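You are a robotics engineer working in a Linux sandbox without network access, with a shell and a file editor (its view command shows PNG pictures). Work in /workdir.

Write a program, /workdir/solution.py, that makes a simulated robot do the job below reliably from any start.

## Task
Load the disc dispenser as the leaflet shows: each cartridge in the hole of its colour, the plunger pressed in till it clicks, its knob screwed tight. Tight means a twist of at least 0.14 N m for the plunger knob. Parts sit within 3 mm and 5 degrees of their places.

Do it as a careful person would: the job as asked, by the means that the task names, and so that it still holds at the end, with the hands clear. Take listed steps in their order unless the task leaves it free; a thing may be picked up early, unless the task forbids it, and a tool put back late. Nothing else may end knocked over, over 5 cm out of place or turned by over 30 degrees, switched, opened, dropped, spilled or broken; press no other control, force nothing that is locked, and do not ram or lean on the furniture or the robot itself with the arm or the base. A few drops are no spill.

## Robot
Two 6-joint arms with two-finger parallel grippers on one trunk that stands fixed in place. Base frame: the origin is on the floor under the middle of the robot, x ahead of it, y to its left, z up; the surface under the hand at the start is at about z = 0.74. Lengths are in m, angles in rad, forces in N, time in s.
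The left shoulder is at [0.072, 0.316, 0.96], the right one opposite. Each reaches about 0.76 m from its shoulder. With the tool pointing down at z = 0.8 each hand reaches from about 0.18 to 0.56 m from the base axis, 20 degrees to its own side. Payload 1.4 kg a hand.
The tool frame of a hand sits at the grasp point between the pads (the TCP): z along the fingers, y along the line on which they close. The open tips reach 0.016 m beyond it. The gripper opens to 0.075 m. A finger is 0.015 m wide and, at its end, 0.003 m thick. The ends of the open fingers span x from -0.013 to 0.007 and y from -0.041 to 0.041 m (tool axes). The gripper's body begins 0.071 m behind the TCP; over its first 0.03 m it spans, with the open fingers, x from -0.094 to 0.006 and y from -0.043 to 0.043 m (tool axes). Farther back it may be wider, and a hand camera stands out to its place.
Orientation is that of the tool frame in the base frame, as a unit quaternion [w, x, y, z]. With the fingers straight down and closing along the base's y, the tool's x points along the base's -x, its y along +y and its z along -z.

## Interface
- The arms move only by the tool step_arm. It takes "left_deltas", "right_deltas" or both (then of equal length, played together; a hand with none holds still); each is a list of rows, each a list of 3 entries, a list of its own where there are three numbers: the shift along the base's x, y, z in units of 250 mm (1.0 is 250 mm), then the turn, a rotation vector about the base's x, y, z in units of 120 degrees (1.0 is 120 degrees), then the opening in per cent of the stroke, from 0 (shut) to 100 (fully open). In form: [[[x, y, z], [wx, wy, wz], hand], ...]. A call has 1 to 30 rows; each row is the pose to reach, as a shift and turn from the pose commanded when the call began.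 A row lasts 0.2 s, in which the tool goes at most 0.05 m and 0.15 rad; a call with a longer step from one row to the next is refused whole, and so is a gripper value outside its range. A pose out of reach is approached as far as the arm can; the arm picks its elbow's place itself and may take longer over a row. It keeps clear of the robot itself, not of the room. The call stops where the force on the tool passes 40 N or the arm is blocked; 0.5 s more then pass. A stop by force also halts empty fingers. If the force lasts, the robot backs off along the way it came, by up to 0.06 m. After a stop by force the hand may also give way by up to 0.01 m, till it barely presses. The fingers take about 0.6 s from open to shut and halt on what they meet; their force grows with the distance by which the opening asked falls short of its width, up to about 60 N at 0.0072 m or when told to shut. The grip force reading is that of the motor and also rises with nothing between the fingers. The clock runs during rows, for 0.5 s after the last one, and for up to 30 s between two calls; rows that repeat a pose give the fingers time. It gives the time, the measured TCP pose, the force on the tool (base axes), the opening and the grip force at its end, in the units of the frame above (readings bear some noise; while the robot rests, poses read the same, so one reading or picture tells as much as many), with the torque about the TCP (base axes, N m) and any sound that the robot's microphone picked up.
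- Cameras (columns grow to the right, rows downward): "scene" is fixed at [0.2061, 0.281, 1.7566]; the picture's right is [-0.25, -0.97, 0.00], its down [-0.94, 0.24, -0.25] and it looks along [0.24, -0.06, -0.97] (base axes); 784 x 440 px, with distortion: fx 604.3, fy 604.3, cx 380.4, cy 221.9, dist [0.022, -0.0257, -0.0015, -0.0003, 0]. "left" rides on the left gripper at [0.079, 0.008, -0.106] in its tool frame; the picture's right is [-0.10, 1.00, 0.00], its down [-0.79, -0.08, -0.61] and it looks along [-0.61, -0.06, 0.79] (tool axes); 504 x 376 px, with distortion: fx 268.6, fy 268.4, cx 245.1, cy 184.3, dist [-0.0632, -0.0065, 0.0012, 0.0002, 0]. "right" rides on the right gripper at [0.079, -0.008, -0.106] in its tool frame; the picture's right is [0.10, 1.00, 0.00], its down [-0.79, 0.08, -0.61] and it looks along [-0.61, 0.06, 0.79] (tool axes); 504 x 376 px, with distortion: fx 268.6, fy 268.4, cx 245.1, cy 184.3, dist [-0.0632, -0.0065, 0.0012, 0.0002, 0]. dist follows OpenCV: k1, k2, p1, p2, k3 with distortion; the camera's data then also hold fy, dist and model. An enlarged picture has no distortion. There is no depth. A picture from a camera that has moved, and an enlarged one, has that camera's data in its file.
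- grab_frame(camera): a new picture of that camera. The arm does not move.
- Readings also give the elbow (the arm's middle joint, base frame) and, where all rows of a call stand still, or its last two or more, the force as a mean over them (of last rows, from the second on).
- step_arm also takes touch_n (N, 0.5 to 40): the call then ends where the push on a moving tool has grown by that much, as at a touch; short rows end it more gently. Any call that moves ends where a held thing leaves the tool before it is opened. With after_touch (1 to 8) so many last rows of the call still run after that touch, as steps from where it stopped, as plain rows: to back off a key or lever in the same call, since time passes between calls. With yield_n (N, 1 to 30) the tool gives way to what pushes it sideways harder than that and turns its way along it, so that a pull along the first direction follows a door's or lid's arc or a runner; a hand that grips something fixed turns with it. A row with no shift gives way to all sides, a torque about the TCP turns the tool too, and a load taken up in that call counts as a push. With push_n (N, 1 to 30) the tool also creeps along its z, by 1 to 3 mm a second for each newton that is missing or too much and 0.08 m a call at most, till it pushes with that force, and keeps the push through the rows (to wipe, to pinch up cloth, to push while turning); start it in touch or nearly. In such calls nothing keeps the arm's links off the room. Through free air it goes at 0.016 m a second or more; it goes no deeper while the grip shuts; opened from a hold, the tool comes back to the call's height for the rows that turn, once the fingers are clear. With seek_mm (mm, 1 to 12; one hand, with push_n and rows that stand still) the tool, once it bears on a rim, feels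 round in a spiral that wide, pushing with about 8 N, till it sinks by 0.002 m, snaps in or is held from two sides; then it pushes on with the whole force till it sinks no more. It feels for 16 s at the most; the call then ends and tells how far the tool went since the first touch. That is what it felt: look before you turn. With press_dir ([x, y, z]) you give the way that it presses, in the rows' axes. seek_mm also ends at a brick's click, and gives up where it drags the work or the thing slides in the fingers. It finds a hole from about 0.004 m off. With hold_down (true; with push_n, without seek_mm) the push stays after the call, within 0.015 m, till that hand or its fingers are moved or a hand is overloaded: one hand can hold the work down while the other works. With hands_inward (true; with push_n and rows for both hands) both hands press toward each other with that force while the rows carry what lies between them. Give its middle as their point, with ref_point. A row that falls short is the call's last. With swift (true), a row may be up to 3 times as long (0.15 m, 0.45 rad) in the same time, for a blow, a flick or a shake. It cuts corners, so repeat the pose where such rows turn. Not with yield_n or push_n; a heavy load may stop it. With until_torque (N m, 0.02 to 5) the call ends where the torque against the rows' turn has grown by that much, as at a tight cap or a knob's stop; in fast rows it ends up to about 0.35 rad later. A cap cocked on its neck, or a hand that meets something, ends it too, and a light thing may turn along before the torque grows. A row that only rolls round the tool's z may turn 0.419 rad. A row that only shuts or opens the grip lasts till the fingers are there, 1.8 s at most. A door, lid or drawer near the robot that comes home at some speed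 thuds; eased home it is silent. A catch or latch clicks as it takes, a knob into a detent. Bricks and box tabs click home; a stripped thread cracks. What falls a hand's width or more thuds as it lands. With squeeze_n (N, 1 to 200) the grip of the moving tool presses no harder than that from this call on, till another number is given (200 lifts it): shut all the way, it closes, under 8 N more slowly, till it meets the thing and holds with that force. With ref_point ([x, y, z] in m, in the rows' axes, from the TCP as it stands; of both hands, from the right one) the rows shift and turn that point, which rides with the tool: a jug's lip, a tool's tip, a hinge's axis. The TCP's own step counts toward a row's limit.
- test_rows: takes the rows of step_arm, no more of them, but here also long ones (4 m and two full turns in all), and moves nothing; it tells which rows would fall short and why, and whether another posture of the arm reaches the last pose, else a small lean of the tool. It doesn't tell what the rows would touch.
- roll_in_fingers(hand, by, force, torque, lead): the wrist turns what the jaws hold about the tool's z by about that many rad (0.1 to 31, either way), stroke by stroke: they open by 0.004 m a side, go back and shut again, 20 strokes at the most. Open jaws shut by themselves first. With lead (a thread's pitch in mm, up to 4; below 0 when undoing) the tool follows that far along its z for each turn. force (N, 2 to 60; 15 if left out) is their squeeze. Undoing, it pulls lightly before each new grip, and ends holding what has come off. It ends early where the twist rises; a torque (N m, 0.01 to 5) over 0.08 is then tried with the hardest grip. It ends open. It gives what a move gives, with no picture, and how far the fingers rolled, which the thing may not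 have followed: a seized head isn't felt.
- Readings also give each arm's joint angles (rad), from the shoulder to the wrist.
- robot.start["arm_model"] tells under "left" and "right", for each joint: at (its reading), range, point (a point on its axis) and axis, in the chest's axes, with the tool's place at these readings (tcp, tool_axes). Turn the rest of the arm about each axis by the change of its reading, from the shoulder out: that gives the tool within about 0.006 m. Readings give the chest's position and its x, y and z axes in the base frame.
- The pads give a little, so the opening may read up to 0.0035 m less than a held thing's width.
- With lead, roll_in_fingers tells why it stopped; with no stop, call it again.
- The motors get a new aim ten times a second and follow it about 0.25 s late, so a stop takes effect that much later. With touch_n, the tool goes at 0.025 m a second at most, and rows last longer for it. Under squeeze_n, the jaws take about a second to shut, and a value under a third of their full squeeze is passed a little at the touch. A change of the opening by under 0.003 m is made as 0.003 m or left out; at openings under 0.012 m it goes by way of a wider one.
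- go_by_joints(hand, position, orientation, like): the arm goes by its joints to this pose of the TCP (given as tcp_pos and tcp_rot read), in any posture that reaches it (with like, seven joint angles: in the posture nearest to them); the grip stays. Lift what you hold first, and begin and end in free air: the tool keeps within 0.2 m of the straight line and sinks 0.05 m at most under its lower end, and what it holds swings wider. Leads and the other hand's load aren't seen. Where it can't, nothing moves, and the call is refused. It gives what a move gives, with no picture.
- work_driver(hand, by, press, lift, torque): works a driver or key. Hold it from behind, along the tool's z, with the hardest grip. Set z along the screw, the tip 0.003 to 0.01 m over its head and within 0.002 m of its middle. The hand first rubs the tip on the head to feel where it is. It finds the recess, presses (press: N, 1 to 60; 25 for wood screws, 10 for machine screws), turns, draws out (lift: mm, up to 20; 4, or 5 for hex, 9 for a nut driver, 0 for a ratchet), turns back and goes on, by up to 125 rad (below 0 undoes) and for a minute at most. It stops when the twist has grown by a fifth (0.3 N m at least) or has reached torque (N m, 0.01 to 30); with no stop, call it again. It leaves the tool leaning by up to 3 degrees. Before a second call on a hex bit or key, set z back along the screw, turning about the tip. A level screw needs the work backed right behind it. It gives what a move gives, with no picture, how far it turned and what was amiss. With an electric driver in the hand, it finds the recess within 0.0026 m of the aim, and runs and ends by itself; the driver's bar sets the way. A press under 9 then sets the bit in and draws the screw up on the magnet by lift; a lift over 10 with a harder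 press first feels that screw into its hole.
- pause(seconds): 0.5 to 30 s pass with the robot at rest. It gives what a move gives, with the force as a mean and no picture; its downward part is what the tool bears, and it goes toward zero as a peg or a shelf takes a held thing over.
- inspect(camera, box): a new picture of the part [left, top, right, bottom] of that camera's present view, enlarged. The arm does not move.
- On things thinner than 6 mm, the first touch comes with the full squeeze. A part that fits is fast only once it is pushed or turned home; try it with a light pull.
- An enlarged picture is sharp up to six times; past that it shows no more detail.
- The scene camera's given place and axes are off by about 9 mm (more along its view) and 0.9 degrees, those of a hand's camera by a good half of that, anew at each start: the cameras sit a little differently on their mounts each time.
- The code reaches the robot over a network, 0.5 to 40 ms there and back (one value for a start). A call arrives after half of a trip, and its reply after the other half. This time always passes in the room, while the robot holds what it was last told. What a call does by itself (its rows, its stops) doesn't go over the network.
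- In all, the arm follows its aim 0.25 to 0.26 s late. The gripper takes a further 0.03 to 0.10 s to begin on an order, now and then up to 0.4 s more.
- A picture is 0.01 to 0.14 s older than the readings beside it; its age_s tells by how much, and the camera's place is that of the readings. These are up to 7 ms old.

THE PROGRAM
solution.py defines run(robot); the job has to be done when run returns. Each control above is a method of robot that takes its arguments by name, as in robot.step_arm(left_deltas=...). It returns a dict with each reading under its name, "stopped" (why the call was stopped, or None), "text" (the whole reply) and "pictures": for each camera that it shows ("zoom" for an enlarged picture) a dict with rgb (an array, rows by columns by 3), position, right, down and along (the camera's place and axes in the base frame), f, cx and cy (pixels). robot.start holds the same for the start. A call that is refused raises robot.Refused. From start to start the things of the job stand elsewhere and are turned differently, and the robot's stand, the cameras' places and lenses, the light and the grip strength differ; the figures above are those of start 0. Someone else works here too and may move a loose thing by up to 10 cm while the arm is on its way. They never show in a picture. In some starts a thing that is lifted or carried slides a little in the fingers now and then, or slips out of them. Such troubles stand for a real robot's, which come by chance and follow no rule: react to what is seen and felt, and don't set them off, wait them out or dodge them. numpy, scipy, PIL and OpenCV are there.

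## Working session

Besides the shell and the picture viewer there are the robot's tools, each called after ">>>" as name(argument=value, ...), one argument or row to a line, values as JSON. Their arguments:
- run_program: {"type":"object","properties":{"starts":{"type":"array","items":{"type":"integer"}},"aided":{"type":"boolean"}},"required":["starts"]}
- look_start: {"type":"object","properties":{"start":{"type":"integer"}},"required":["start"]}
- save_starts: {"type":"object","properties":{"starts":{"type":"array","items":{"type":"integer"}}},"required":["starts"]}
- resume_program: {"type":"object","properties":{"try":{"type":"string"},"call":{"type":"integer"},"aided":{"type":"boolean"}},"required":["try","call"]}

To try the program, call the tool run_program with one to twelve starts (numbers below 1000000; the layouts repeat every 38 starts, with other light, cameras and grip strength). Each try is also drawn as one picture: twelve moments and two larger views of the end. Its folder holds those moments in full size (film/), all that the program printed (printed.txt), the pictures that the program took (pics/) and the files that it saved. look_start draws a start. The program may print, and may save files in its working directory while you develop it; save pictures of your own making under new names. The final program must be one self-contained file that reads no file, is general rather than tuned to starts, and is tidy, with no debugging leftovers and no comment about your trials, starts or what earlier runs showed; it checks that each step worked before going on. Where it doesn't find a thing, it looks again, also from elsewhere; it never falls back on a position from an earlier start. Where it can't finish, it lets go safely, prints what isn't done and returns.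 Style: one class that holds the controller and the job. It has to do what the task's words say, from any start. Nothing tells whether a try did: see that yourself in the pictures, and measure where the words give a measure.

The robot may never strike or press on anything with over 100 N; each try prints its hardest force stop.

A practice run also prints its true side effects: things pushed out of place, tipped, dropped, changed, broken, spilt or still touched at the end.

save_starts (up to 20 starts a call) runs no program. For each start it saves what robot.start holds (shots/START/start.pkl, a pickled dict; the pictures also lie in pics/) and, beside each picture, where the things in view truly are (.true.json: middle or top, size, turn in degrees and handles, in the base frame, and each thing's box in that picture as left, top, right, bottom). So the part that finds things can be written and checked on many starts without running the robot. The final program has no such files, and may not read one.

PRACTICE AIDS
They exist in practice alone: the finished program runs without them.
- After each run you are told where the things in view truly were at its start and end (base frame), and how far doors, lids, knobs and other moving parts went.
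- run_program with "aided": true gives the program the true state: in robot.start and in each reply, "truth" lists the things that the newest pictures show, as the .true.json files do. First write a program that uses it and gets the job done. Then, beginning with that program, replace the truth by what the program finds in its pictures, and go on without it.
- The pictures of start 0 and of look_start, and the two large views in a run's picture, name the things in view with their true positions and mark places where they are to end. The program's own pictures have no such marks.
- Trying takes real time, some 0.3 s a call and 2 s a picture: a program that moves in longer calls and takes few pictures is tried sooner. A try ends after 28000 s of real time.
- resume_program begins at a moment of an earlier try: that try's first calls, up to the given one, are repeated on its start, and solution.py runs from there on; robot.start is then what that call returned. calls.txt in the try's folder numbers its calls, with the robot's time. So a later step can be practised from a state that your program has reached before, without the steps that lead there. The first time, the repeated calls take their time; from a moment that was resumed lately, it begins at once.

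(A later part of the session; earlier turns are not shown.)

```bash
cd /workdir; cat src/b.py
```

```text
def rim(radius, z, angles, centre=(0, 0)):
    """Points on a circle about the z axis, with their tangents and outward directions."""
    out = np.c_[np.cos(angles), np.sin(angles), np.zeros(len(angles))]
    return np.hstack([out * radius + [*centre, z], np.cross(UP, out), out])


def hole_place(colour):
    angle = RINGS.index(colour) * np.pi / 3
    return 0.033 * np.array([np.cos(angle), np.sin(angle), 0])


def body_outline(eye):
    angles = np.linspace(0, 2 * np.pi, 40, endpoint=False)
    return [(rim(0.0123, 0, angles, hole_place(colour)[:2]), colour) for colour in RINGS]


def profile_of(name):
    """Radius and height (mm, from the top) of a part's corners, with the look of the face that follows each."""
    if name == "plunger":
        return [(0, 0, "metal"), (3, 0, "metal"), (4, -1, "metal"), (4, -11, "grey"), (10, -11, "grey"), (11, -12, "grey"),
                (11, -65, "grey"), (10, -66, "grey"), (7, -66, "dark"), (7, -115, "dark"), (6, -116, "dark"), (0, -116, None)]
    if name == "knob":
        return [(0, 0, name), (8, -0.5, name), (15, -2.2, name), (20.2, -6.4, name), (20, -27.3, name), (11, -31, name),
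                (0, -31, None)]
    return [(0, 0, name), (6, 0, name), (7, -1, name), (7, -16, None), (5.15, -16, name), (5.15, -51, None),
            (5, -51, "clear"), (5, -83, "clear"), (4, -84, "clear"), (0, -84, None)]


def solid_outline(profile, eye):
    """The silhouette of a turned part as seen from the eye, both in the part's own frame."""
    corners = np.array([corner[:2] for corner in profile]) / 1000
    runs = np.diff(corners, axis=0)
    normals = runs[:, ::-1] * [-1, 1] / np.linalg.norm(runs, axis=1, keepdims=True)
    bearing, away = np.arctan2(eye[1], eye[0]), np.hypot(eye[0], eye[1])
    limits = (normals * (corners[:-1] - [0, eye[2]])).sum(1)
    parts = []
    for i, (_, _, kind) in enumerate(profile[:-1]):
        if kind is None:
            continue
        if abs(limits[i]) < abs(normals[i, 0]) * away:
            count = int(np.linalg.norm(runs[i]) / 0.0015)
            for side in (-1, 1):
                angle = bearing + side * np.arccos(limits[i] / (normals[i, 0] * away))
                axes = np.array([[np.cos(angle), np.sin(angle), 0], UP])
                spots = corners[i] + (np.arange(count)[:, None] + 0.5) / max(count, 1) * runs[i]
                parts.append((np.hstack([spots @ axes, np.tile(np.r_[runs[i] @ axes, normals[i] @ axes], (count, 1))]), kind))
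        if i + 1 < len(runs) and runs[i] @ normals[i + 1] > 0:
            angles = np.arange(0, 2 * np.pi, 0.001 / corners[i + 1, 0])
            facing = normals[i:i + 2, :1] * away * np.cos(angles) > limits[i:i + 2, None]
            arc = rim(*corners[i + 1], bearing + angles[facing[0] != facing[1]])
            mean = normals[i] + normals[i + 1]
            arc[:, 6:] = arc[:, 6:] * mean[0] + UP * mean[1]
            parts.append((arc, kind))
    shown = []
    for part, kind in parts:
        sight = part[:, None, :3] + (eye - part[:, None, :3]) * np.linspace(0.004, 0.2, 30)[:, None]
        radius = np.interp(-sight[..., 2], -corners[:, 1], corners[:, 0], 0, 0)
        shown.append((part[(np.hypot(sight[..., 0], sight[..., 1]) > radius - 0.0002).all(1)], kind))
    return shown


def outline_lines(pic, p, R, outline):
    """Where an outline's points show in a picture, their outward normals, and how they follow the pose."""
    parts = outline(R.T @ (pic["p"] - p))
    model = np.vstack([part for part, _ in parts])
    kinds = np.repeat([kind for _, kind in parts], [len(part) for part, _ in parts])
    points = p + model[:, :3] @ R.T
    uv = project(pic, points)
    along = project(pic, points + 1e-4 * model[:, 3:6] @ R.T) - uv
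    normal = along[:, ::-1] * [1, -1] / (np.linalg.norm(along, axis=1, keepdims=True) + 1e-12)
    normal *= np.sign(((project(pic, points + 1e-4 * model[:, 6:] @ R.T) - uv) * normal).sum(1))[:, None]
    moves = [e + 0 * points for e in np.eye(3)] + [np.cross(e, points - p) for e in np.eye(3)]
    J = np.array([((project(pic, points + 1e-5 * m) - uv) * normal).sum(1) / 1e-5 for m in moves]).T
    shown = ((uv > 3) & (uv < np.subtract(pic["label"].shape[::-1], 4))).all(1)
    if "hidden" in pic:
        shown &= ~pic["hidden"](points)
    return uv[shown], normal[shown], J[shown], kinds[shown]


def edge_peaks(pic, uv, normal, kinds, reach):
    """How well each pixel along the normals passes for the outline's edge (0 to 1), and that edge's exact offset."""
    steps = np.arange(-reach - 3, reach + 4)
    lines = uv[:, None] + steps[:, None] * normal[:, None]
    tangent = normal[:, None, ::-1] * [1, -1]
    profile = sum(sample(pic["image"], lines + t * tangent) for t in (-1.5, 0, 1.5)) / 3
    slope = np.nan_to_num(np.linalg.norm(profile[:, 3:-1] - profile[:, 1:-3], axis=-1))
    before, peak, after = slope[:, :-2], slope[:, 1:-1], slope[:, 2:]
    inner, outer = np.nan_to_num(profile[:, :-6]), np.nan_to_num(profile[:, 6:])
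    colour = np.array([LABEL.get(kind, -1) for kind in kinds])[:, None]
    inside, outside = classify(inner), classify(outer)
    fits = (inside == colour) & ((outside != colour) | (colour < 0))
    fits &= ~np.isin(kinds, ["grey", "dark"])[:, None] | (inner.sum(-1) < outer.sum(-1))
    faint = np.where(np.isin(kinds, ["clear", "knob"]), 3.0, 8.0)[:, None]
    alien = (inside >= 0) & (inside != colour) & (kinds != "clear")[:, None]
    strength = peak ** 2 / (peak ** 2 + faint ** 2) * np.select([fits, alien], [1, 0.1], 0.4) * (peak >= before) * (peak > after)
    return strength, steps[3:-3] + 0.5 * (after - before) / np.maximum(2 * peak - before - after, 1e-6)


def fit_outline(pic, p, R, outline, spread):
    """The pose near (p, R) at which an outline lies on a picture's edges, and the share of it that does.

    The columns of spread are the shifts and turns by which the pose may well be off.
    """
    def pose(x):
        return p + spread[:3] @ x, turn(spread[3:] @ x) @ R

    noise = np.random.default_rng(0).standard_normal((3000, 6))
    noise[0] = 0
    x, cloud = np.zeros(6), 1.2 * np.eye(6)
    for _ in range(5):
        uv, normal, J, kinds = outline_lines(pic, *pose(x), outline)
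        if len(uv) < 12:
            return p, R, 0.0
        steps = noise @ cloud
        shifts = steps @ (J @ spread).T
        reach, blur = min(int(3.5 * shifts.std(0).max()) + 3, 150), max(0.12 * shifts.std(), 0.8)
        strength = gaussian_filter1d(edge_peaks(pic, uv, normal, kinds, reach)[0], blur, mode="constant") * 2.5 * blur
        cells = np.clip(np.rint(shifts).astype(int) + reach, 0, 2 * reach)
        score = np.minimum(strength, 1)[np.arange(len(uv)), cells].mean(1) - 0.004 * ((x + steps) ** 2).sum(1)
        best = steps[np.argsort(-score)[:40]]
        x = x + best[0]
        cloud = np.linalg.cholesky((best - best[0]).T @ (best - best[0]) / len(best) + 1e-6 * np.eye(6)).T * 0.7
    for _ in range(3):
        uv, normal, J, kinds = outline_lines(pic, *pose(x), outline)
        if len(uv) < 12:
            return p, R, 0.0
        strength, offset = edge_peaks(pic, uv, normal, kinds, 4)
        nearest = np.arange(len(uv)), (strength * np.exp(-offset.clip(-9, 9) ** 2 / 6)).argmax(1)
        strength, offset = strength[nearest], offset[nearest].clip(-9, 9)
        miss = offset
        for _ in range(4):
            weight = np.sqrt(strength / (1 + (miss / 0.6) ** 2))
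            step = np.linalg.lstsq(np.vstack([J @ spread * weight[:, None], np.eye(6)]), np.r_[offset * weight, -x], rcond=None)[0]
            miss = offset - J @ spread @ step
        x = x + step
    return *pose(x), float(np.sum(strength * (np.abs(miss) < 1)) / max(len(uv), 40))


def leeway(shifts, turns, axes=np.eye(3)):
    """A spread for fit_outline: shifts (mm) along and turns (degrees) about the given axes."""
    return np.kron(np.eye(2), axes) * np.r_[np.broadcast_to(shifts, 3) / 1000, np.radians(np.broadcast_to(turns, 3))]


def spot_upright(pic, name, near, radius, count):
    """Places for the top of an upright part at which a picture shows a patch of its colour and build."""
    shape, cell = SHAPES[name], 0.001 if radius < 0.05 else 0.002
    grid = plan_grid(near, radius, near[2], cell)
    side = np.cross(UP, grid - pic["p"])
    side *= shape.radius / np.linalg.norm(side, axis=-1, keepdims=True)
    if name == "plunger":
        likeness = -np.log(pic["image"].mean(2) + 10) - (pic["label"] >= 0)
        depths = [0.016, 0.03, 0.045, 0.06, 0.073, 0.078]
    else:
        likeness = (pic["label"] == LABEL[name]).astype(float)
        depths = np.linspace(0.002, min(shape.length - 0.008, 0.045), 5)
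    likeness = cv2.GaussianBlur(likeness.astype(np.float32), (0, 0), 1)
    left, *inside, right = [np.mean([sample(likeness, project(pic, grid - UP * z + side * s)) for z in depths], 0)
                            for s in (-1.4, -0.45, 0.45, 1.4)]
    beyond = sample(likeness, project(pic, grid + 1.4 * np.cross(side, UP) + 0.003 * UP))
    score = np.mean(inside, 0) - 0.75 * np.maximum(left, right) - 0.25 * beyond
    return [(grid[i], np.eye(3)) for i in summits(score, 0.1, count, int(0.015 / cell))]


def plan_grid(near, radius, height, cell):
    ticks = np.arange(-int(radius / cell), int(radius / cell) + 1) * cell
    return np.stack(np.broadcast_arrays(near[0] + ticks, near[1] + ticks[:, None], height), -1)


def summits(score, floor, count, apart):
    """The cells of the highest separate peaks of a map."""
    score, cells = np.nan_to_num(score, nan=floor), []
    while len(cells) < count and score.max() > floor:
        row, column = np.unravel_index(score.argmax(), score.shape)
        cells.append((row, column))
        score[max(row - apart, 0):row + apart, max(column - apart, 0):column + apart] = floor
    return cells


def spot_body(pic, near, radius, count):
    """Poses of the body at which a picture shows its six coloured rings."""
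    cell = 0.002
    grid = plan_grid(near, radius + 0.05, near[2], cell)
    label = sample(pic["label"].astype(np.float32), project(pic, grid), -1, cv2.INTER_NEAREST)
    spread = np.hypot(*np.meshgrid(*[np.arange(-9, 10) * cell] * 2))
    ring, surround = (spread < 0.013) & (spread > 0.007), (spread < 0.018) & (spread > 0.014)
    kernel = (ring / ring.sum() - 0.7 * surround / surround.sum()).astype(np.float32)
    cover = [cv2.filter2D((label == LABEL[colour]).astype(np.float32), -1, kernel) for colour in RINGS]
    cover = np.clip(cover, 0, 0.7) / 0.7 / len(RINGS)
    best, heading = np.zeros(label.shape), np.zeros(label.shape)
    for yaw in np.radians(np.arange(0, 360, 5)):
        shifts = [np.round(about(2, yaw) @ hole_place(colour) / cell).astype(int) for colour in RINGS]
        score = sum(np.roll(c, (-s[1], -s[0]), (0, 1)) for c, s in zip(cover, shifts))
        heading[score > best] = yaw
        best = np.maximum(best, score)
    return [(grid[i], about(2, heading[i])) for i in summits(best, 0.15, count, 6)]


def spot_tips(pic, expected):
    grey = pic["image"].mean(2)
    tips = []
    for u, v in expected.astype(int):
        left, top = max(u - 70, 0), max(v - 70, 0)
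        window = grey[top:v + 80, left:u + 70]
        dark = window < (np.percentile(window[-30:], 10) + np.median(window[:30])) / 2
        _, parts = cv2.connectedComponents(dark.astype(np.uint8))
        rows, columns = np.nonzero(parts == 1 + np.bincount(parts[-1], minlength=2)[1:].argmax())
        if not len(rows) or rows.min() == 0:
            return None
        tips.append([left + columns[rows < rows.min() + 4].mean(), top + rows.min() - 0.5])
    return np.array(tips)
```

```bash
cd /workdir; sed -n 1,420p src/c.py
```

```text
def hand_points(opening):
    """Points on the fingers, the gripper's body and its camera (tool frame), each with the room it should have."""
    fingers = [[x, side * (opening / 2 + out * (0.003 + 0.2 * back)), 0.016 - back, 0.005]
               for back in np.linspace(0, 0.08, 11) for x in np.linspace(-0.007 - back, 0.006, 2 + int(back / 0.012))
               for side in (-1, 1) for out in (0, 1)]
    housing = [[x, y, -0.071, 0.015] for x in np.linspace(-0.094, 0.006, 6) for y in np.linspace(-0.043, 0.043, 5)]
    camera = [[x, y, z, 0.025] for x in (0.04, 0.07, 0.1) for y in (-0.02, 0, 0.02) for z in (-0.13, -0.1)]
    return np.array(fingers + housing + camera)


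def clearance(points, posts):
    """How far points are from the table and from upright posts (x, y, radius, bottom, top); negative inside them."""
    aside = np.linalg.norm(points[..., None, :2] - posts[:, :2], axis=-1) - posts[:, 2]
    beyond = np.maximum(points[..., None, 2] - posts[:, 4], posts[:, 3] - points[..., None, 2])
    apart = np.hypot(np.maximum(aside, 0), np.maximum(beyond, 0)) + np.minimum(np.maximum(aside, beyond), 0)
    return np.minimum(apart.min(-1, initial=1), points[..., 2] - TABLE)


def posts_of(name, p, R):
    """A thing as a few upright posts."""
    if name == "body":
        return [[*p[:2], 0.054, TABLE, p[2]]]
    shape, slant = SHAPES[name], np.hypot(*R[:2, 2])
    if name == "plunger" and slant < 0.1:
        return [[*p[:2], radius, p[2] - low, p[2] - high] for radius, low, high in
                [(0.004, 0.011, 0), (0.011, 0.066, 0.011), (0.007, 0.116, 0.066)]]
    ends = p - np.linspace(0, shape.length, 2 + int(8 * slant))[:, None] * R[:, 2]
    return [[*(a + b)[:2] / 2, shape.radius, min(a[2], b[2]) - shape.radius * slant, max(a[2], b[2]) + shape.radius * slant]
            for a, b in zip(ends, ends[1:])]


def grasp_pose(name, p, R, tool_R):
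    return p - R[:, 2] * SHAPES[name].hold - tool_R @ PAD, tool_R


def carry_lift(name, p):
    """How far a part with its top at p has to rise to pass over everything."""
    return max((0.905 if name == "knob" else 0.878) + SHAPES[name].length - p[2], 0.02)


def bearing(hand, point):
    line = point - shoulder(hand)
    return np.arctan2(line[1], line[0])


def swivelled(p, R, centre, angle):
    return centre + about(2, angle) @ (p - centre), about(2, angle) @ R


def level(R):
    return about(2, np.arctan2(R[1, 0], R[0, 0]))


def backed_off(p, R, point):
    """The TCP place near p, at the same height, from which the hand's camera has a point well in view."""
    inward = np.r_[R[:2, 0], 0]
    return p + inward * max((point - p) @ R[:, 0] - 0.03, 0) / (inward @ inward)


class Loader:
    def __init__(self, robot):
        self.robot = robot
        self.state = dict(robot.start)
        self.lens = {name: dict(raw) for name, raw in robot.start["pictures"].items()}
        self.aim, self.mount, self.offset, self.drag, self.bias, self.opening = {}, {}, {}, {}, {}, {}
        for hand in SIDE:
            self.aim[hand] = self.motors(hand)
            self.offset[hand], self.bias[hand] = np.zeros(6), np.zeros(6)
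            self.drag[hand] = np.array([6, 22, 14, 12, 11, 12]) / 1000
            self.opening[hand] = STROKE
            p, R = self.tool(hand)
            raw = self.lens[hand]
            axes = np.array([raw["right"], raw["down"], raw["along"]]).T
            self.mount[hand] = R.T @ (raw["position"] - p), turn(rotvec(R.T @ axes))
        self.calibrated, self.parked = [], set()
        self.poses, self.stands, self.placed = {}, {}, []
        self.hand, self.held, self.heard = "left", None, ""

    # Moving an arm

    def motors(self, hand):
        j, side = self.state[hand + "_joint angles"], SIDE[hand]
        return np.array([-side * j[0], j[1], j[3], j[4], side * (j[5] - np.pi / 2), side * j[6]])

    def tool(self, hand=None):
        hand = hand or self.hand
        return forward(hand, self.motors(hand) + self.offset[hand])

    def width(self):
        return self.state[self.hand + "_width"]

    def command(self, aims, **options):
        """Send the motors through these angles; False if the robot stopped on the way."""
        hand, rows = self.hand, []
        self.parked.discard(hand)
        for aim in aims:
            last = rows[-1] if rows else self.aim[hand]
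            (p0, R0), (p1, R1) = forward(hand, last), forward(hand, aim)
            count = int(max(np.linalg.norm(p1 - p0) / 0.045, np.linalg.norm(rotvec(R1 @ R0.T)) / 0.135)) + 1
            rows += list(np.linspace(last, aim, count + 1)[1:])
        for chunk in np.array_split(rows, (len(rows) + 29) // 30):
            p0, R0 = forward(hand, self.aim[hand])
            deltas = [[((p - p0) / 0.25).tolist(), (rotvec(R @ R0.T) / np.radians(120)).tolist(),
                       float(100 * self.opening[hand] / STROKE)] for p, R in (forward(hand, q) for q in chunk)]
            reply = self.robot.step_arm(**{hand + "_deltas": deltas}, **options)
            self.state.update(reply)
            self.heard += reply.get("heard") or ""
            self.aim[hand] = chunk[-1]
            if reply["stopped"]:
                self.aim[hand] = self.motors(hand)
                return False
        return True

    def drive(self, path, learn=True, push=0, **options):
        """Follow a path of motor angles, leading each joint by its friction and by what a downward push takes."""
        hand = self.hand
        path = np.vstack([self.motors(hand), np.clip(path, JOINT_LOW - [0, 0, 0.1, 0, 0, 0] - 0.04, JOINT_HIGH + 0.04)])
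        lead = np.clip(np.diff(path, axis=0) * (len(path) - 1) / 0.002, -1, 1)
        centres = path + self.bias[hand]
        if push:
            centres -= [push * jacobian(hand, q, forward(hand, q)[0])[2] / STIFFNESS for q in path + self.offset[hand]]
        aims = centres[1:] + lead * self.drag[hand]
        first = centres[0] + 0.8 * lead[0] * self.drag[hand]
        rest = centres[-1] + 0.4 * lead[-1] * self.drag[hand]
        settling = 5 if path[:, 2].min() < 1 and np.ptp(path[:, 2]) > 0.1 else 2
        if not self.command([first, *aims, *[aims[-1]] * settling, rest], **options):
            return False
        if learn:
            short = np.clip(path[-1] - self.motors(hand), -0.01, 0.01) * (np.abs(lead[-1]) == 1)
            self.bias[hand] += 0.2 * short
            self.drag[hand] = np.clip(self.drag[hand] + 0.2 * short * lead[-1], 0.002, 0.045)
        return True

    def move(self, p, R=None, pace=0.03, **options):
        """Take the TCP to a pose, sweeping round the shoulder."""
        hand, (p0, R0) = self.hand, self.tool()
        R = R0 if R is None else R
        sweep = bearing(hand, p) - bearing(hand, p0)
        end, R = swivelled(p, R, shoulder(hand), -sweep)
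        twist = inverse(hand, end, R)[5] - inverse(hand, p0, R0)[5]
        swing = rotvec(about(2, -twist) @ R @ R0.T)
        count = int(max(np.linalg.norm(p - p0) / pace, (abs(twist) + np.linalg.norm(swing)) / 0.11)) + 2
        shares = np.linspace(0, 1, count + 1)[1:]
        shares = 0.5 * shares + 0.25 * (1 - np.cos(np.pi * shares))
        path = [inverse(hand, p0 + s * (end - p0), about(2, s * twist) @ turn(s * swing) @ R0) + [s * sweep, 0, 0, 0, 0, 0]
                for s in shares]
        return self.drive(path - self.offset[hand], **options)

    def swivel(self, centre, angle, sink=0.0, step=0.12, **options):
        """Turn the hand about the upright through a point."""
        p, R = self.tool()
        shares = np.linspace(0, 1, int(abs(angle) / step) + 3)[1:]
        path = [inverse(self.hand, *swivelled(p - s * sink * UP, R, centre, s * angle)) for s in shares]
        return self.drive(path - self.offset[self.hand], learn=False, **options)

    def nudge(self, change, **options):
        return self.drive([self.motors(self.hand) + change], **options)

    def press(self, force):
        return self.nudge(np.zeros(6), learn=False, push=force)

    def rise(self, height=CLEAR, **options):
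        p = self.tool()[0]
        return p[2] > height - 0.008 or self.move(np.r_[p[:2], height], **options)

    def grip(self, opening, force=None):
        self.opening[self.hand] = opening
        self.command([self.aim[self.hand]] * 3, **({"squeeze_n": force} if force else {}))

    def park(self):
        if self.hand not in self.parked:
            self.rise()
            self.move(np.array([0.24, 0.46 * SIDE[self.hand], 0.99]), attitude(0, 0.1))
            self.parked.add(self.hand)

    def use(self, hand):
        if hand != self.hand:
            self.park()
            self.hand = hand

    # Seeing

    def camera(self, name):
        raw = self.lens[name]
        if name in SIDE:
            p, R = self.tool(name)
            p, R = p + R @ self.mount[name][0], R @ self.mount[name][1]
        else:
            p, R = raw["position"], np.array([raw["right"], raw["down"], raw["along"]]).T
        return {"p": p, "R": R, "f": raw["f"], "centre": np.array([raw["cx"], raw["cy"]])}

    def look(self, points, margin, name=None):
        """An enlarged picture of some points and a margin round them."""
        name = name or self.hand
        camera = self.camera(name)
        points = np.atleast_2d(points)
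        uv = project(camera, points)
        pad = margin * camera["f"] / np.maximum((points - camera["p"]) @ camera["R"][:, 2:], 0.05)
        size = np.array(self.lens[name]["rgb"].shape[1::-1])
        low = np.clip((uv - pad).min(0), 0, size - 40)
        high = np.clip((uv + pad).max(0), low + 40, size)
        raw = self.robot.inspect(camera=name, box=[int(v) for v in (*low, *high)])["pictures"]["zoom"]
        return develop(raw, camera["p"], camera["R"])

    def target(self, name):
        """Where a part's top belongs."""
        p, R = self.poses["body"]
        return p + R @ (UP * SHAPES[name].seat + (hole_place(name) if name in RINGS else 0)), R

    def posts(self, without):
        """All that is known to be on the table or in the hand, but for one thing."""
        poses = {**self.poses, **{name: self.target(name) for name in self.placed}}
        if self.held:
            poses[self.held[0]] = self.held_pose()
        posts = [post for name, pose in poses.items() if name != without for post in posts_of(name, *pose)]
        return np.reshape(posts + list(self.stands.values()), (-1, 5))

    def fit(self, pic, name, p, R, spread):
        """Fit a thing's outline, leaving out what the fingers and the other things hide."""
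        posts, (tool_p, tool_R), gap = self.posts(name), self.tool(), self.width() / 2 - 0.0006
        posts = posts[np.linalg.norm(posts[:, :2] - p[:2], axis=1) < 0.2]

        def hidden(points):
            sight = pic["p"] - points
            sight /= np.linalg.norm(sight, axis=1, keepdims=True)
            lines = points[:, None] + sight[:, None] * np.arange(0.002, 0.13, 0.005)[:, None]
            x, y, z = np.moveaxis((lines - tool_p) @ tool_R, -1, 0)
            fingers = (x < 0.008) & (x > z - 0.026) & (z < 0.017) & (np.abs(y) > gap) & (np.abs(y) < gap + 0.007 - 0.2 * z)
            return (fingers | (clearance(lines, posts) < 0)).any(1)

        outline = body_outline if name == "body" else lambda eye: solid_outline(profile_of(name), eye)
        result = fit_outline({**pic, "hidden": hidden}, p, R, outline, spread)
        self.note(name, {**pic, "hidden": hidden}, result, outline)
        return result

    def see_tips(self):
        """The camera's place on the hand, from where the open fingertips show."""
        p, R = self.tool()
        gap = np.array([0, self.width() + 0.0031, 0])
        tips = np.array([TIP - gap / 2, TIP + gap / 2])
        pic = self.look(p + tips @ R.T, 0.02)
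        seen = spot_tips(pic, project(pic, p + tips @ R.T))
        if seen is None:
            return None
        rays = ray(pic, seen) @ R
        rays *= np.linalg.lstsq(np.c_[-rays[0], rays[1]], gap, rcond=None)[0][:, None]
        return (tips - rays).mean(0) if np.linalg.norm(rays[1] - rays[0] - gap) < 0.002 else None

    def see_body(self, radius=0.015, near=None):
        tracking = near is None and radius < 0.02
        near = self.poses["body"][0] if near is None else near
        pic = self.look(near, 0.045 + radius)
        if self.hand in self.calibrated:
            spreads, heights = [leeway([3, 3, 2.5], [0.8, 0.8, 2])], [near[2] if tracking else TOP]
        else:
            spreads, heights = [leeway([6, 6, 10], [5, 5, 3])] * 2, [TOP, TOP + 0.025, TOP - 0.025]
        known = [(near, level(self.poses["body"][1]))] if tracking else []
        spotted = (pose for height in heights for pose in spot_body(pic, np.r_[near[:2], height], radius, 2))
        for p, R in chain(known, spotted):
            for spread in spreads:
                p, R, share = self.fit(pic, "body", p, R, spread)
            if share > 0.5:
                self.poses["body"] = p, R
                return True
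        return False

    def see_part(self, name, radius=0.0, pose=None, least=0.3, shifts=(2.5, 2.5, 1.5)):
        p, R = pose or self.poses[name]
        pic = self.look([p, p - R[:, 2] * SHAPES[name].length], SHAPES[name].radius + 0.008 + radius)
        for p, R in spot_upright(pic, name, p, radius, 2) if radius else [(p, R)]:
            p, R, share = self.fit(pic, name, p, R, leeway(shifts, [1, 1, 0]))
            if share > least:
                self.poses[name] = p, R
                return True
        return False

    def see_height(self, name, expected=0.0):
        """How far above its place a part sits in its hole or on the stud; None if it doesn't show there."""
        if self.see_body():
            p, R = self.target(name)
            if self.see_part(name, pose=(p + expected * R[:, 2], R), shifts=(0.4, 0.4, 4)):
                return (self.poses[name][0] - p) @ R[:, 2]
        return None

    def held_pose(self):
        p, R = self.tool()
        return p + R @ self.held[1], R @ self.held[2]

    def take_hold(self, name):
        (p, R), (tool_p, tool_R) = self.poses[name], self.tool()
        self.held = name, tool_R.T @ (p - tool_p) * [1, 0, 1], tool_R.T @ R

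    def see_held(self):
        """Check that the part is still in the fingers, and see how it sits there."""
        name, (p, R), (tool_p, tool_R) = self.held[0], self.held_pose(), self.tool()
        shape = SHAPES[name]
        if self.width() < min(1.1 * shape.radius, 0.006 if name == "plunger" else 1):
            self.held = None
            raise RuntimeError(f"the {name} part is not in the fingers")
        pic = self.look([p, p - R[:, 2] * shape.length], shape.radius + 0.01)
        best = 0.2
        for shift, lean in [(1, 1), (5, 5), (6, 20)]:
            seen_p, seen_R, share = self.fit(pic, name, p, R, leeway([shift, 0.5, shift], [0.5, lean, 0], tool_R))
            if share > best + 0.05:
                best, self.held = share, (name, tool_R.T @ (seen_p - tool_p), tool_R.T @ seen_R)
            if best > 0.7 or (best > 0.35 and lean > 1):
                break
        return best > 0.2

    # Finding things

    def view(self, point, swing=0.0, pitch=0.45, away=0.22, height=CLEAR):
        """Bring the hand's camera to look at a point, from as near that direction as the arm allows."""
        for ease in np.arange(0, 1.01, 0.05):
            R = attitude(bearing(self.hand, point) + swing * (1 - ease ** 2), pitch + ease * (0.9 - pitch))
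            sight = R @ [-0.35, 0, 0.94]
            p = point - sight * max(away, 0.15 / -sight[2]) - R @ self.mount[self.hand][0]
            p[2] = max(p[2], height)
            if self.strain(self.hand, p, R) < 1.5:
                self.rise(height)
                return self.move(p, R)
        return False

    def nearer_hand(self, point):
        return min(self.calibrated or SIDE, key=lambda hand: np.linalg.norm(point - shoulder(hand)) - 0.08 * (hand == self.hand))

    def find_body(self):
        """Find the body anywhere: by the hand's camera as it stands, by the scene camera, by looking round."""
        if "body" in self.poses and self.see_body(0.12):
            return
        middle, height = np.array([0.48, 0, TOP]), self.tool()[0][2] if self.held else CLEAR
        leads = [p for p, _ in spot_body(self.look(middle, 0.5, "scene"), middle, 0.45, 1)]
        leads += [self.poses["body"][0]] if "body" in self.poses else []
        for swing in (0, 0.7, -0.7):
            for point in leads + [np.array([x, y, TOP]) for x, y in LOOKOUTS]:
                if not self.held:
                    self.use(self.nearer_hand(point))
                if self.view(point, swing, away=0.28, height=height) and self.see_body(0.14, point):
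                    return
        raise RuntimeError("the dispenser body was not found")

    def identify(self, pic, name, near):
        """Take a closer look at what may be a part in a picture, standing in its block or on the table."""
        shape = SHAPES[name]
        for in_block, height in [(True, shape.standing), (False, TABLE + shape.length)][name == "knob":]:
            for p, R in spot_upright(pic, name, np.r_[near[:2], height], 0.22, 3 if in_block else 2):
                if np.linalg.norm((p - self.poses["body"][0])[:2]) < 0.06:
                    continue
                if in_block:
                    self.stands[name] = [*p[:2], 0.028, TABLE, 0.777]
                if self.see_part(name, 0.012, (p, R), 0.45 if name == "knob" else 0.55):
                    return True
                self.stands.pop(name, None)
        return False

    def search(self, names):
        """Look for parts round where they were last seen, then all over the table."""
        missing = list(names)
        leads = [self.poses[name][0][:2] for name in names[:1] if name in self.poses]
        for name in names:
            self.poses.pop(name, None)
            self.stands.pop(name, None)
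        lookouts = sorted(LOOKOUTS[:4], key=lambda xy: -xy[1] * SIDE[self.hand]) + LOOKOUTS[4:]
        for swing in (0, 0.8, -0.8):
            for x, y in leads + lookouts:
                point = np.array([x, y, 0.78])
                self.use(self.nearer_hand(point))
                self.opening[self.hand] = STROKE
                if not self.view(point, swing, away=0.33):
                    continue
                pic = self.look(point, 0.3)
                self.wide(pic)
                missing = [name for name in missing if not self.identify(pic, name, point)]
                if names[0] not in missing and (len(names) < len(ORDER) or not missing):
                    return
            if names[0] not in missing:
                return
        raise RuntimeError(f"the {names[0]} part was not found")

    def fit_arm(self, sightings):
        """Find the joints' offsets and the camera's mounting with which the body stands still and level in all sightings."""
        hand, (mount_p, mount_R) = self.hand, self.mount[self.hand]

        def mount(x):
            return TIP + x[6:9] + turn(x[9:]) @ (mount_p - TIP), turn(x[9:]) @ mount_R

        def bodies(x):
            camera_p, camera_R = mount(x)
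            for q, p, R in sightings:
                tool_p, tool_R = forward(hand, q + x[:6])
                yield tool_p + tool_R @ (camera_p + camera_R @ p), tool_R @ camera_R @ R

        def misses(x):
            found = list(bodies(x))
            flat = [[(p[2] - TOP) / 0.001, *(R[:2, 2] / 0.003)] for p, R in found]
            still = [[*((p1 - p0)[:2] / 0.0015), rotvec(R1 @ R0.T)[2] / 0.005]
                     for (p0, R0), (p1, R1) in zip(found, found[1:])]
            return np.r_[np.ravel(flat), np.ravel(still), x[:3] / 0.012, x[3:6] / 0.08, x[6:9] / 0.0005, x[9:] / 0.007]

        result = least_squares(misses, np.zeros(12), loss="soft_l1", x_scale=0.01)
        result = least_squares(misses, result.x, loss="cauchy", f_scale=2, x_scale=0.01)
        self.say('cal', hand, len(sightings), np.degrees(result.x[:6]).round(1), (result.x[6:9] * 1000).round(1), np.degrees(result.x[9:]).round(2), 'res', np.abs(result.fun[:-12]).max().round(1), np.std(result.fun[:-12]).round(2), 'elbow', [float(s[0][2].round(2)) for s in sightings])
        self.offset[hand], self.mount[hand] = result.x[:6], mount(result.x)
        self.poses["body"] = list(bodies(result.x))[-1]
        self.calibrated.append(hand)

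    def calibrate(self):
        """Look at the body from several sides to learn how the hand and its camera lie off the motors' readings."""
        sightings, mounts = [], []
        for swing, pitch in [(0.9, 0.5), (0.45, 0.15), (0, 0.7), (-0.45, 0.15), (-0.9, 0.5), (0, 0.3), (0.7, 0.7), (-0.7, 0.7)]:
            near = np.r_[self.poses["body"][0][:2], TOP]
            if not self.view(near, swing, pitch):
                continue
            if self.see_body(0.05, near) or self.see_body(0.13, near):
                camera, (p, R) = self.camera(self.hand), self.poses["body"]
                sightings.append((self.motors(self.hand), camera["R"].T @ (p - camera["p"]), camera["R"].T @ R))
            mounts += [mount for mount in [self.see_tips()] if mount is not None]
            if len(sightings) >= 5 and len(mounts) >= 2:
```

```bash
cd /workdir; sed -n 421,900p src/c.py; cat src/dev.py; cat dev/show.py
```

```text
                break
        if mounts:
            self.mount[self.hand] = np.median(mounts, 0), self.mount[self.hand][1]
        if len(sightings) >= 3:
            self.fit_arm(sightings)

    # Planning

    def strain(self, hand, p, R):
        """0 for a pose well within the arm's reach, 10 at its limit and far more beyond."""
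        q = inverse(hand, p, R) - self.offset[hand]
        spare = np.minimum(q - JOINT_LOW, JOINT_HIGH - q).min()
        return 10 * max(1 - spare / 0.35, 0) ** 3 + 1000 * (spare < 0)

    def best_grasp(self, hand, name, p, R, pitch):
        """The cheapest way round to hold a part at a pose and to lift it from there: its cost and the tool's attitude."""
        points, posts = hand_points(SHAPES[name].opening), self.posts(name)
        lift = min(carry_lift(name, p), 0.04 if name == "knob" else 1)
        best = 1e4, 0, None
        for swing in np.radians(sorted(range(-100, 101, 10), key=abs)):
            tool_p, tool_R = grasp_pose(name, p, R, attitude(bearing(hand, p) + swing, pitch))
            cost = swing ** 2 + self.strain(hand, tool_p, tool_R) + 0.3 * self.strain(hand, tool_p + lift * UP, tool_R)
            if cost < min(best[0], 300):
                tight = (1 - clearance(tool_p + points[:, :3] @ tool_R.T, posts) / points[:, 3]).max()
                sight = np.linspace(tool_p + tool_R @ self.mount[hand][0], p - np.outer([0.002, 0.02], R[:, 2]), 25)
                hidden = (clearance(sight, posts) < 0.004).any(0).mean()
                best = min(best, (cost + hidden + 10 * max(tight, 0) ** 2 + 1000 * (tight > 0.8), swing, tool_R))
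        return best[0], best[2]

    def plan(self, name, pose):
        """The best hand and attitude to take a part at a pose; one that also reaches the part's place, if there is any."""
        ways = []
        for hand in self.calibrated:
            for pitch in np.radians(np.arange(5, 71, 5)):
                (here, tool_R), (there, _) = [self.best_grasp(hand, name, *at, pitch) for at in (pose, self.target(name))]
                cost = (here if here < 300 else 1000) + min(there, 100) + 6 * (pitch - 0.4) ** 2 + 0.5 * (hand != self.hand)
                ways.append((cost, hand, pitch, tool_R))
        return min(ways, key=lambda way: way[0])

    def held_pitch(self):
        axis = self.held[2][:, 2]
        return np.arctan2(-axis[0], -axis[2])

    # Handling parts

    def close_in(self, name, tool_R, shifts=(2.5, 2.5, 1.5)):
        """Bring the open fingers round a part by sight, and grip it."""
        for _ in range(3):
            self.move(*grasp_pose(name, *self.poses[name], tool_R), pace=0.02)
            if not self.see_part(name, shifts=shifts):
                return False
            miss = grasp_pose(name, *self.poses[name], tool_R)[0] - self.tool()[0]
            if np.linalg.norm(miss) < 0.0025:
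                break
        self.grip(0, SHAPES[name].squeeze)
        self.take_hold(name)
        self.say('  gripped', (miss * 1000).round(1), self.width())
        return True

    def approach(self, name, tool_R):
        """Hold the open hand just over a part; False if the part isn't seen there."""
        self.rise()
        self.opening[self.hand] = SHAPES[name].opening
        above = np.r_[grasp_pose(name, *self.poses[name], tool_R)[0][:2], CLEAR]
        self.move(backed_off(above, tool_R, self.poses[name][0]), tool_R)
        if not self.see_part(name, 0.025):
            return False
        p = grasp_pose(name, *self.poses[name], tool_R)[0] + 0.028 * UP
        if np.linalg.norm((p - self.tool()[0])[:2]) > 0.02:
            self.move(np.r_[p[:2], max(p[2], 0.91)], tool_R)
        self.move(p, tool_R, pace=0.02)
        return self.see_part(name) or self.see_part(name, 0.015)

    def fetch(self, name):
        """Take a part from wherever it is and lift it clear."""
        if name not in self.poses:
            self.search([name])
        cost, hand, pitch, tool_R = self.plan(name, self.poses[name])
        self.say(name, 'plan', round(cost, 1), hand, round(np.degrees(pitch)))
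        if cost >= 1000:
            raise RuntimeError(f"the {name} part is out of reach")
        self.use(hand)
        if not (self.approach(name, tool_R) and self.close_in(name, tool_R)):
            raise RuntimeError(f"the {name} part is not where it was")
        self.see_held()
        p, lift = self.tool()[0], carry_lift(name, self.poses[name][0])
        self.move(p + min(lift, 0.045) * UP, pace=0.012)
        self.see_held()
        self.rise(p[2] + lift)
        self.see_held()
        self.say('  lifted', self.lean())

    def bring(self):
        """Carry the held part over its place; False if the arm can't reach there with the part as it is held."""
        name = self.held[0]
        for _ in range(4):
            p, R = self.target(name)
            cost, tool_R = self.best_grasp(self.hand, name, p, R, self.held_pitch())
            if cost >= 100:
                return False
            above = p + carry_lift(name, p) * UP - tool_R @ self.held[1]
            self.move(backed_off(above, tool_R, self.poses["body"][0]), tool_R)
            self.see_held()
            if not self.see_body(0.03):
                self.find_body()
            if np.linalg.norm(self.target(name)[0] - p) < 0.025:
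                break
        self.present(carry_lift(name, p) - 0.005)
        self.say('  over', self.lean())
        return True

    def set_down(self):
        """Stand the held part on a free spot of the table from which it can be taken to its place."""
        name, ways = self.held[0], []
        posts = self.posts(name)
        for x, y in product(np.arange(0.32, 0.53, 0.05), np.arange(-0.3, 0.31, 0.05)):
            p = np.array([x, y, TABLE + SHAPES[name].length])
            room = (np.linalg.norm(posts[:, :2] - p[:2], axis=1) - posts[:, 2]).min()
            if room > 0.06:
                cost, tool_R = self.best_grasp(self.hand, name, p, np.eye(3), self.held_pitch())
                far = max(np.linalg.norm(p - shoulder(hand)) for hand in self.calibrated)
                ways.append((cost + 20 * far - 20 * min(room, 0.12), p, tool_R))
        cost, p, tool_R = min(ways, key=lambda way: way[0])
        self.say('  set down at', p, round(cost, 1))
        if cost >= 300:
            raise RuntimeError(f"there is no spot to put the {name} part down")
        self.move(p + carry_lift(name, p) * UP - tool_R @ self.held[1], tool_R)
        for height, pace in [(0.03, 0.02), (0.01, 0.01), (-0.004, 0.004)]:
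            self.see_held()
            self.present(height, (p, np.eye(3)), pace=pace, learn=height > 0)
        self.press(0)
        self.let_go()
        self.stands.pop(name, None)
        self.rise(pace=0.015)

    def present(self, height, place=None, **options):
        """Hold the part upright, that far above its place."""
        (p, R), (tool_p, tool_R) = self.held_pose(), self.tool()
        goal_p, goal_R = place or self.target(self.held[0])
        axis = np.cross(R[:, 2], goal_R[:, 2])
        swing = turn(axis * np.arccos(min(R[:, 2] @ goal_R[:, 2], 1)) / (np.linalg.norm(axis) + 1e-9))
        return self.move(goal_p + height * goal_R[:, 2] + swing @ (tool_p - p), swing @ tool_R, **options)

    def mouth_error(self, sure=True):
        """From the held part's lower end to the mouth of its hole, as a fresh look shows it."""
        name, shape = self.held[0], SHAPES[self.held[0]]
        if not (self.see_held() & self.see_body()) and sure:
            raise RuntimeError(f"the {name} part and its place are not both in sight")
        (p, R), (goal_p, goal_R) = self.held_pose(), self.target(name)
        return goal_p + (shape.mouth - shape.length) * goal_R[:, 2] - p + shape.length * R[:, 2]

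    def tip_jacobian(self):
        p, R = self.held_pose()
        return jacobian(self.hand, self.motors(self.hand) + self.offset[self.hand], p - R[:, 2] * SHAPES[self.held[0]].length)[:3]

    def line_up(self):
        """Trim the wrist till sinking the shoulder alone would take the part's end through the mouth; its error then."""
        for trims in range(10):
            error, J = self.mouth_error(), self.tip_jacobian()
            change = np.linalg.solve(J[:, [1, 3, 4]], error)
            trim = J[:, 3:5] @ change[1:]
            self.say('    trim', trims, (error * 1000).round(1), (trim * 1000).round(1), self.lean())
            if np.linalg.norm(trim[:2]) < 0.001 + 0.0001 * max(trims - 4, 0):
                return error
            if min(-error[2], trim[2] - error[2]) < 0.0025 or -error[2] > 0.016:
                self.present(SHAPES[self.held[0]].mouth + 0.008, pace=0.006)
            else:
                self.nudge(np.r_[0, 0, 0, change[1:], 0])
        return None

    def enter(self):
        """Bring the held part's lower end into its hole, or onto the stud."""
        name, mouth = self.held[0], SHAPES[self.held[0]].mouth
        for _ in range(4):
            self.present(mouth + 0.017, pace=0.015)
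            self.mouth_error()
            self.present(mouth + 0.007, pace=0.006)
            error = self.line_up()
            for _ in range(0 if error is None else 3):
                self.nudge(np.r_[0, (error[2] - 0.008) / self.tip_jacobian()[2, 1], 0, 0, 0, 0], learn=False)
                error = self.mouth_error()
                self.say('  dived', (error * 1000).round(1), self.lean())
                if np.linalg.norm(error[:2]) > 0.0035:
                    break
                if error[2] > (0.003 if name == "knob" else 0.0045):
                    return
            self.move(self.tool()[0] + 0.012 * UP, pace=0.006)
        raise RuntimeError(f"the {name} part did not go in")

    def sink(self, height, enough):
        """Lower the part in its hole, and see that it followed."""
        for _ in range(3):
            self.present(height, pace=0.007, learn=False)
            gap = SHAPES[self.held[0]].mouth - self.mouth_error(sure=False)[2]
            self.say('  sunk', round(gap * 1000, 1), self.lean())
            if gap < enough:
                return
        raise RuntimeError(f"the {self.held[0]} part sticks in its hole")

    def let_go(self):
        name = self.held[0]
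        self.poses[name], self.held = self.held_pose(), None
        self.grip(2 * SHAPES[name].radius + 0.011)

    def seat_cartridge(self):
        self.sink(0.025, 0.033)
        self.sink(-0.003, 0.003)
        self.let_go()

    def seat_plunger(self):
        self.heard = ""
        self.sink(0.027, 0.034)
        self.sink(0.008, 0.014)
        for force in range(6, 34, 3):
            if "snap" in self.heard or "click" in self.heard:
                break
            self.press(force)
        self.say('  pressed', force, self.heard)
        self.press(force - 3)
        self.press(0)
        self.let_go()

    def height_in_place(self, name, expected):
        """See, from another side if need be, how far above its place a part sits."""
        self.rise(self.tool()[0][2] + 0.035, pace=0.015)
        for swing in (0, 0.8, -0.8, None):
            height = self.see_height(name, expected)
            if height is not None:
                return height
            if swing is not None and self.view(self.poses["body"][0], swing) and not self.see_body(0.03):
                self.find_body()
        raise RuntimeError(f"the {name} part is not seen in its place")

    def install(self, name):
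        """One attempt at getting a part into its place; the knob goes as far as onto the stud."""
        if not self.held:
            self.fetch(name)
        if not self.bring():
            self.set_down()
            return
        self.enter()
        {"plunger": self.seat_plunger, "knob": self.let_go}.get(name, self.seat_cartridge)()
        height = self.height_in_place(name, 0.005 if name == "knob" else 0)
        self.say('  placed', round(height * 1000, 1))
        if height < (0.008 if name == "knob" else 0.0025):
            self.placed.append(name)

    def recover(self, name):
        """After a mishap, lift the hand clear and, if the part isn't in it, look for the part anew."""
        if self.held:
            self.rise(self.tool()[0][2] + carry_lift(name, self.held_pose()[0]), pace=0.015)
            if self.width() > 0.005 and self.see_held():
                return
        self.held = None
        self.grip(max(self.opening[self.hand], SHAPES[name].opening))
        self.search([other for other in ORDER if other not in self.placed and (other == name or {other, name} <= set(RINGS))])

    # Screwing the knob

    def stroke_plan(self):
        """The hand, its attitude at the start of a stroke, and the stroke's angle."""
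        centre, ways = self.target("knob")[0], []
        for hand, pitch in product(self.calibrated, np.radians(np.arange(15, 66, 5))):
            yaws = bearing(hand, centre) + np.arange(-1.3, 1.31, 0.05)
            free = [yaw for yaw in yaws if self.strain(hand, *grasp_pose("knob", centre, np.eye(3), attitude(yaw, pitch))) < 3]
            if free:
                ways.append((2 * pitch ** 2 - np.ptp(free) + 0.3 * (hand != self.hand), hand, attitude(max(free), pitch), np.ptp(free)))
        if not ways:
            raise RuntimeError("the knob is out of reach")
        return min(ways, key=lambda way: way[0])[1:]

    def turn_knob(self, angle, push, step):
        """Turn the held knob clockwise, pressing it down; whether it ran freely and by how much the body turned along."""
        before = self.poses["body"][1]
        free = self.swivel(self.held_pose()[0], -angle, angle / (2 * np.pi) * LEAD, step, push=push, until_torque=0.2)
        self.see_body()
        return free, -rotvec(self.poses["body"][1] @ before.T)[2]

    def screw_knob(self):
        hand, tool_R, angle = self.stroke_plan()
        self.say('strokes', hand, round(angle, 2), np.degrees(np.arccos(-tool_R[2, 2])).round())
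        self.use(hand)
        if not self.approach("knob", tool_R):
            raise RuntimeError("the knob is not on the stud")
        height = 0.005
        for stroke in range(60):
            height = self.see_height("knob", height)
            if height is None or not self.close_in("knob", tool_R, (0.7, 0.7, 0.7)):
                raise RuntimeError("the knob is not on the stud")
            self.see_body()
            self.press(6)
            pieces = 1 if height > 0.002 else int(angle / 0.35) + 1
            for piece in range(pieces):
                free, dragged = self.turn_knob(angle / pieces, 6, 0.1)
                self.say('  stroke', stroke, piece, 'height %.1f' % (height * 1000), free, 'dragged %.1f' % np.degrees(dragged), self.state[self.hand + "_moment"], 'call', self.robot.n)
                if dragged > 0.04 or not free:
                    break
            self.press(0)
            self.let_go()
            if height < 0.002 and dragged > 0.04:
                return
            self.swivel(self.target("knob")[0], rotvec(tool_R @ self.tool()[1].T)[2])

    # The whole job

    def prepare(self):
        for hand in SIDE:
            self.use(hand)
        self.park()
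        self.find_body()
        for hand in sorted(SIDE, key=lambda hand: hand != self.hand):
            self.use(hand)
            self.calibrate()
        if not self.calibrated:
            raise RuntimeError("the dispenser body was not seen well enough")
        self.search(ORDER)

    def load(self):
        try:
            self.prepare()
            for name in ORDER:
                for _ in range(8):
                    try:
                        self.install(name)
                    except RuntimeError as mishap:
                        self.say('  MISHAP', mishap, 'call', self.robot.n)
                        self.recover(name)
                    if name in self.placed:
                        break
                else:
                    raise RuntimeError(f"the {name} part could not be put in place")
            self.screw_knob()
            self.say('  final', self.height_in_place("knob", 0))
        except RuntimeError as trouble:
            print("Not done:", ", ".join(name for name in ORDER if name not in self.placed), "-", trouble)
            self.say('FAILED', trouble)
        self.park()


import pickle, time
np.set_printoptions(precision=4, suppress=True, linewidth=170)
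class Tap:
    def __init__(self, robot, say):
        self.r, self.start, self.Refused, self.n, self.say = robot, robot.start, robot.Refused, 0, say
    def __getattr__(self, name):
        def call(**kw):
            r = getattr(self.r, name)(**kw); self.n += 1
            if name != 'inspect':
                with open('texts.txt', 'a') as f: f.write('## %d %s %s\n%s\n' % (self.n, name, {k: (len(v) if k.endswith('deltas') else v) for k, v in kw.items()}, r['text']))
            odd = {k: v for k, v in r.items() if v and not k.startswith(('left', 'right', 'chest', 'clock', 'text', 'pictures', 'truth')) and 'times' not in k and not k.startswith(('stops so far', 'stopped in'))}
            if odd: self.say('    REPLY', self.n, odd)
            return r
        return call
class Dev(Loader):
    def __init__(self, robot):
        self.count = 0
        super().__init__(Tap(robot, self.say))
    def say(self, *a):
        with open('say.txt', 'a') as f: print('%4.0f' % self.state['clock'], *a, file=f)
    def dump(self, e, pic):
        e.update(jpg=cv2.imencode('.jpg', np.clip(pic['image'], 0, 255).astype(np.uint8), [1, 92])[1], tool=self.tool(), width=self.width(), held=self.held, call=self.robot.n, hand=self.hand, **{k: pic[k] for k in ('p', 'R', 'f', 'centre')})
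        with open('log.pkl', 'ab') as f: pickle.dump(e, f)
        self.count += 1
    def note(self, name, pic, result, outline):
        p, R, q = result
        self.dump(dict(tag='%s %.2f t%.0f' % (name, q, self.state['clock']), name=name, uv=outline_lines(pic, p, R, outline)[0].astype(np.float32), pose=(p, R), q=q), pic)
    def wide(self, pic):
        self.dump(dict(tag='wide t%.0f' % self.state['clock'], name='wide', uv=np.zeros((0, 2))), pic); self.say('    wide #%d' % (self.count - 1))
    def lean(self):
        p, R = self.held_pose()
        return 'top %s lean %s #%d' % ((self.held[1] * 1000).round(1), np.degrees(R[:2, 2]).round(1), self.count - 1)
def run(robot):
    t = time.time(); x = Dev(robot); x.load()
    x.say('end', 'real %.0f cpu %.0f' % (time.time() - t, time.process_time()), {h: ((x.bias[h] * 1000).round(), (x.drag[h] * 1000).round()) for h in SIDE})
import pickle,numpy as np,cv2,sys
def load(run):
    L=[]
    with open(run+'/log.pkl','rb') as f:
        while True:
            try: L.append(pickle.load(f))
            except EOFError: return L
if __name__=='__main__':
    L=load(sys.argv[1])
    idx=eval(sys.argv[2]) if len(sys.argv)>2 else range(len(L));sc=float(sys.argv[3]) if len(sys.argv)>3 else 1
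    ims=[]
    for i in idx:
        im=(255*(cv2.imdecode(L[i]['jpg'],1)[...,::-1]/255.)**.75).astype(np.uint8);H,W=im.shape[:2]
        im=cv2.resize(im,(int(504*sc),int(376*sc)),interpolation=cv2.INTER_AREA)
        for u,v in (L[i]['uv']+.5)*[504*sc/W,376*sc/H]:
            if 0<=u<im.shape[1] and 0<=v<im.shape[0]: im[int(v),int(u)]=(255,0,255)
        if W==504: im=im[::-1,::-1]
        im=im.copy();cv2.putText(im,f"{i} {L[i]['tag']}",(5,15),0,.5,(0,0,255),1);ims.append(im)
    n=int(3/sc)
    while len(ims)%n and len(ims)>n: ims.append(ims[0]*0)
    cv2.imwrite('v/a.png',np.vstack([np.hstack(ims[i:i+n]) for i in range(0,len(ims),n)]))
```

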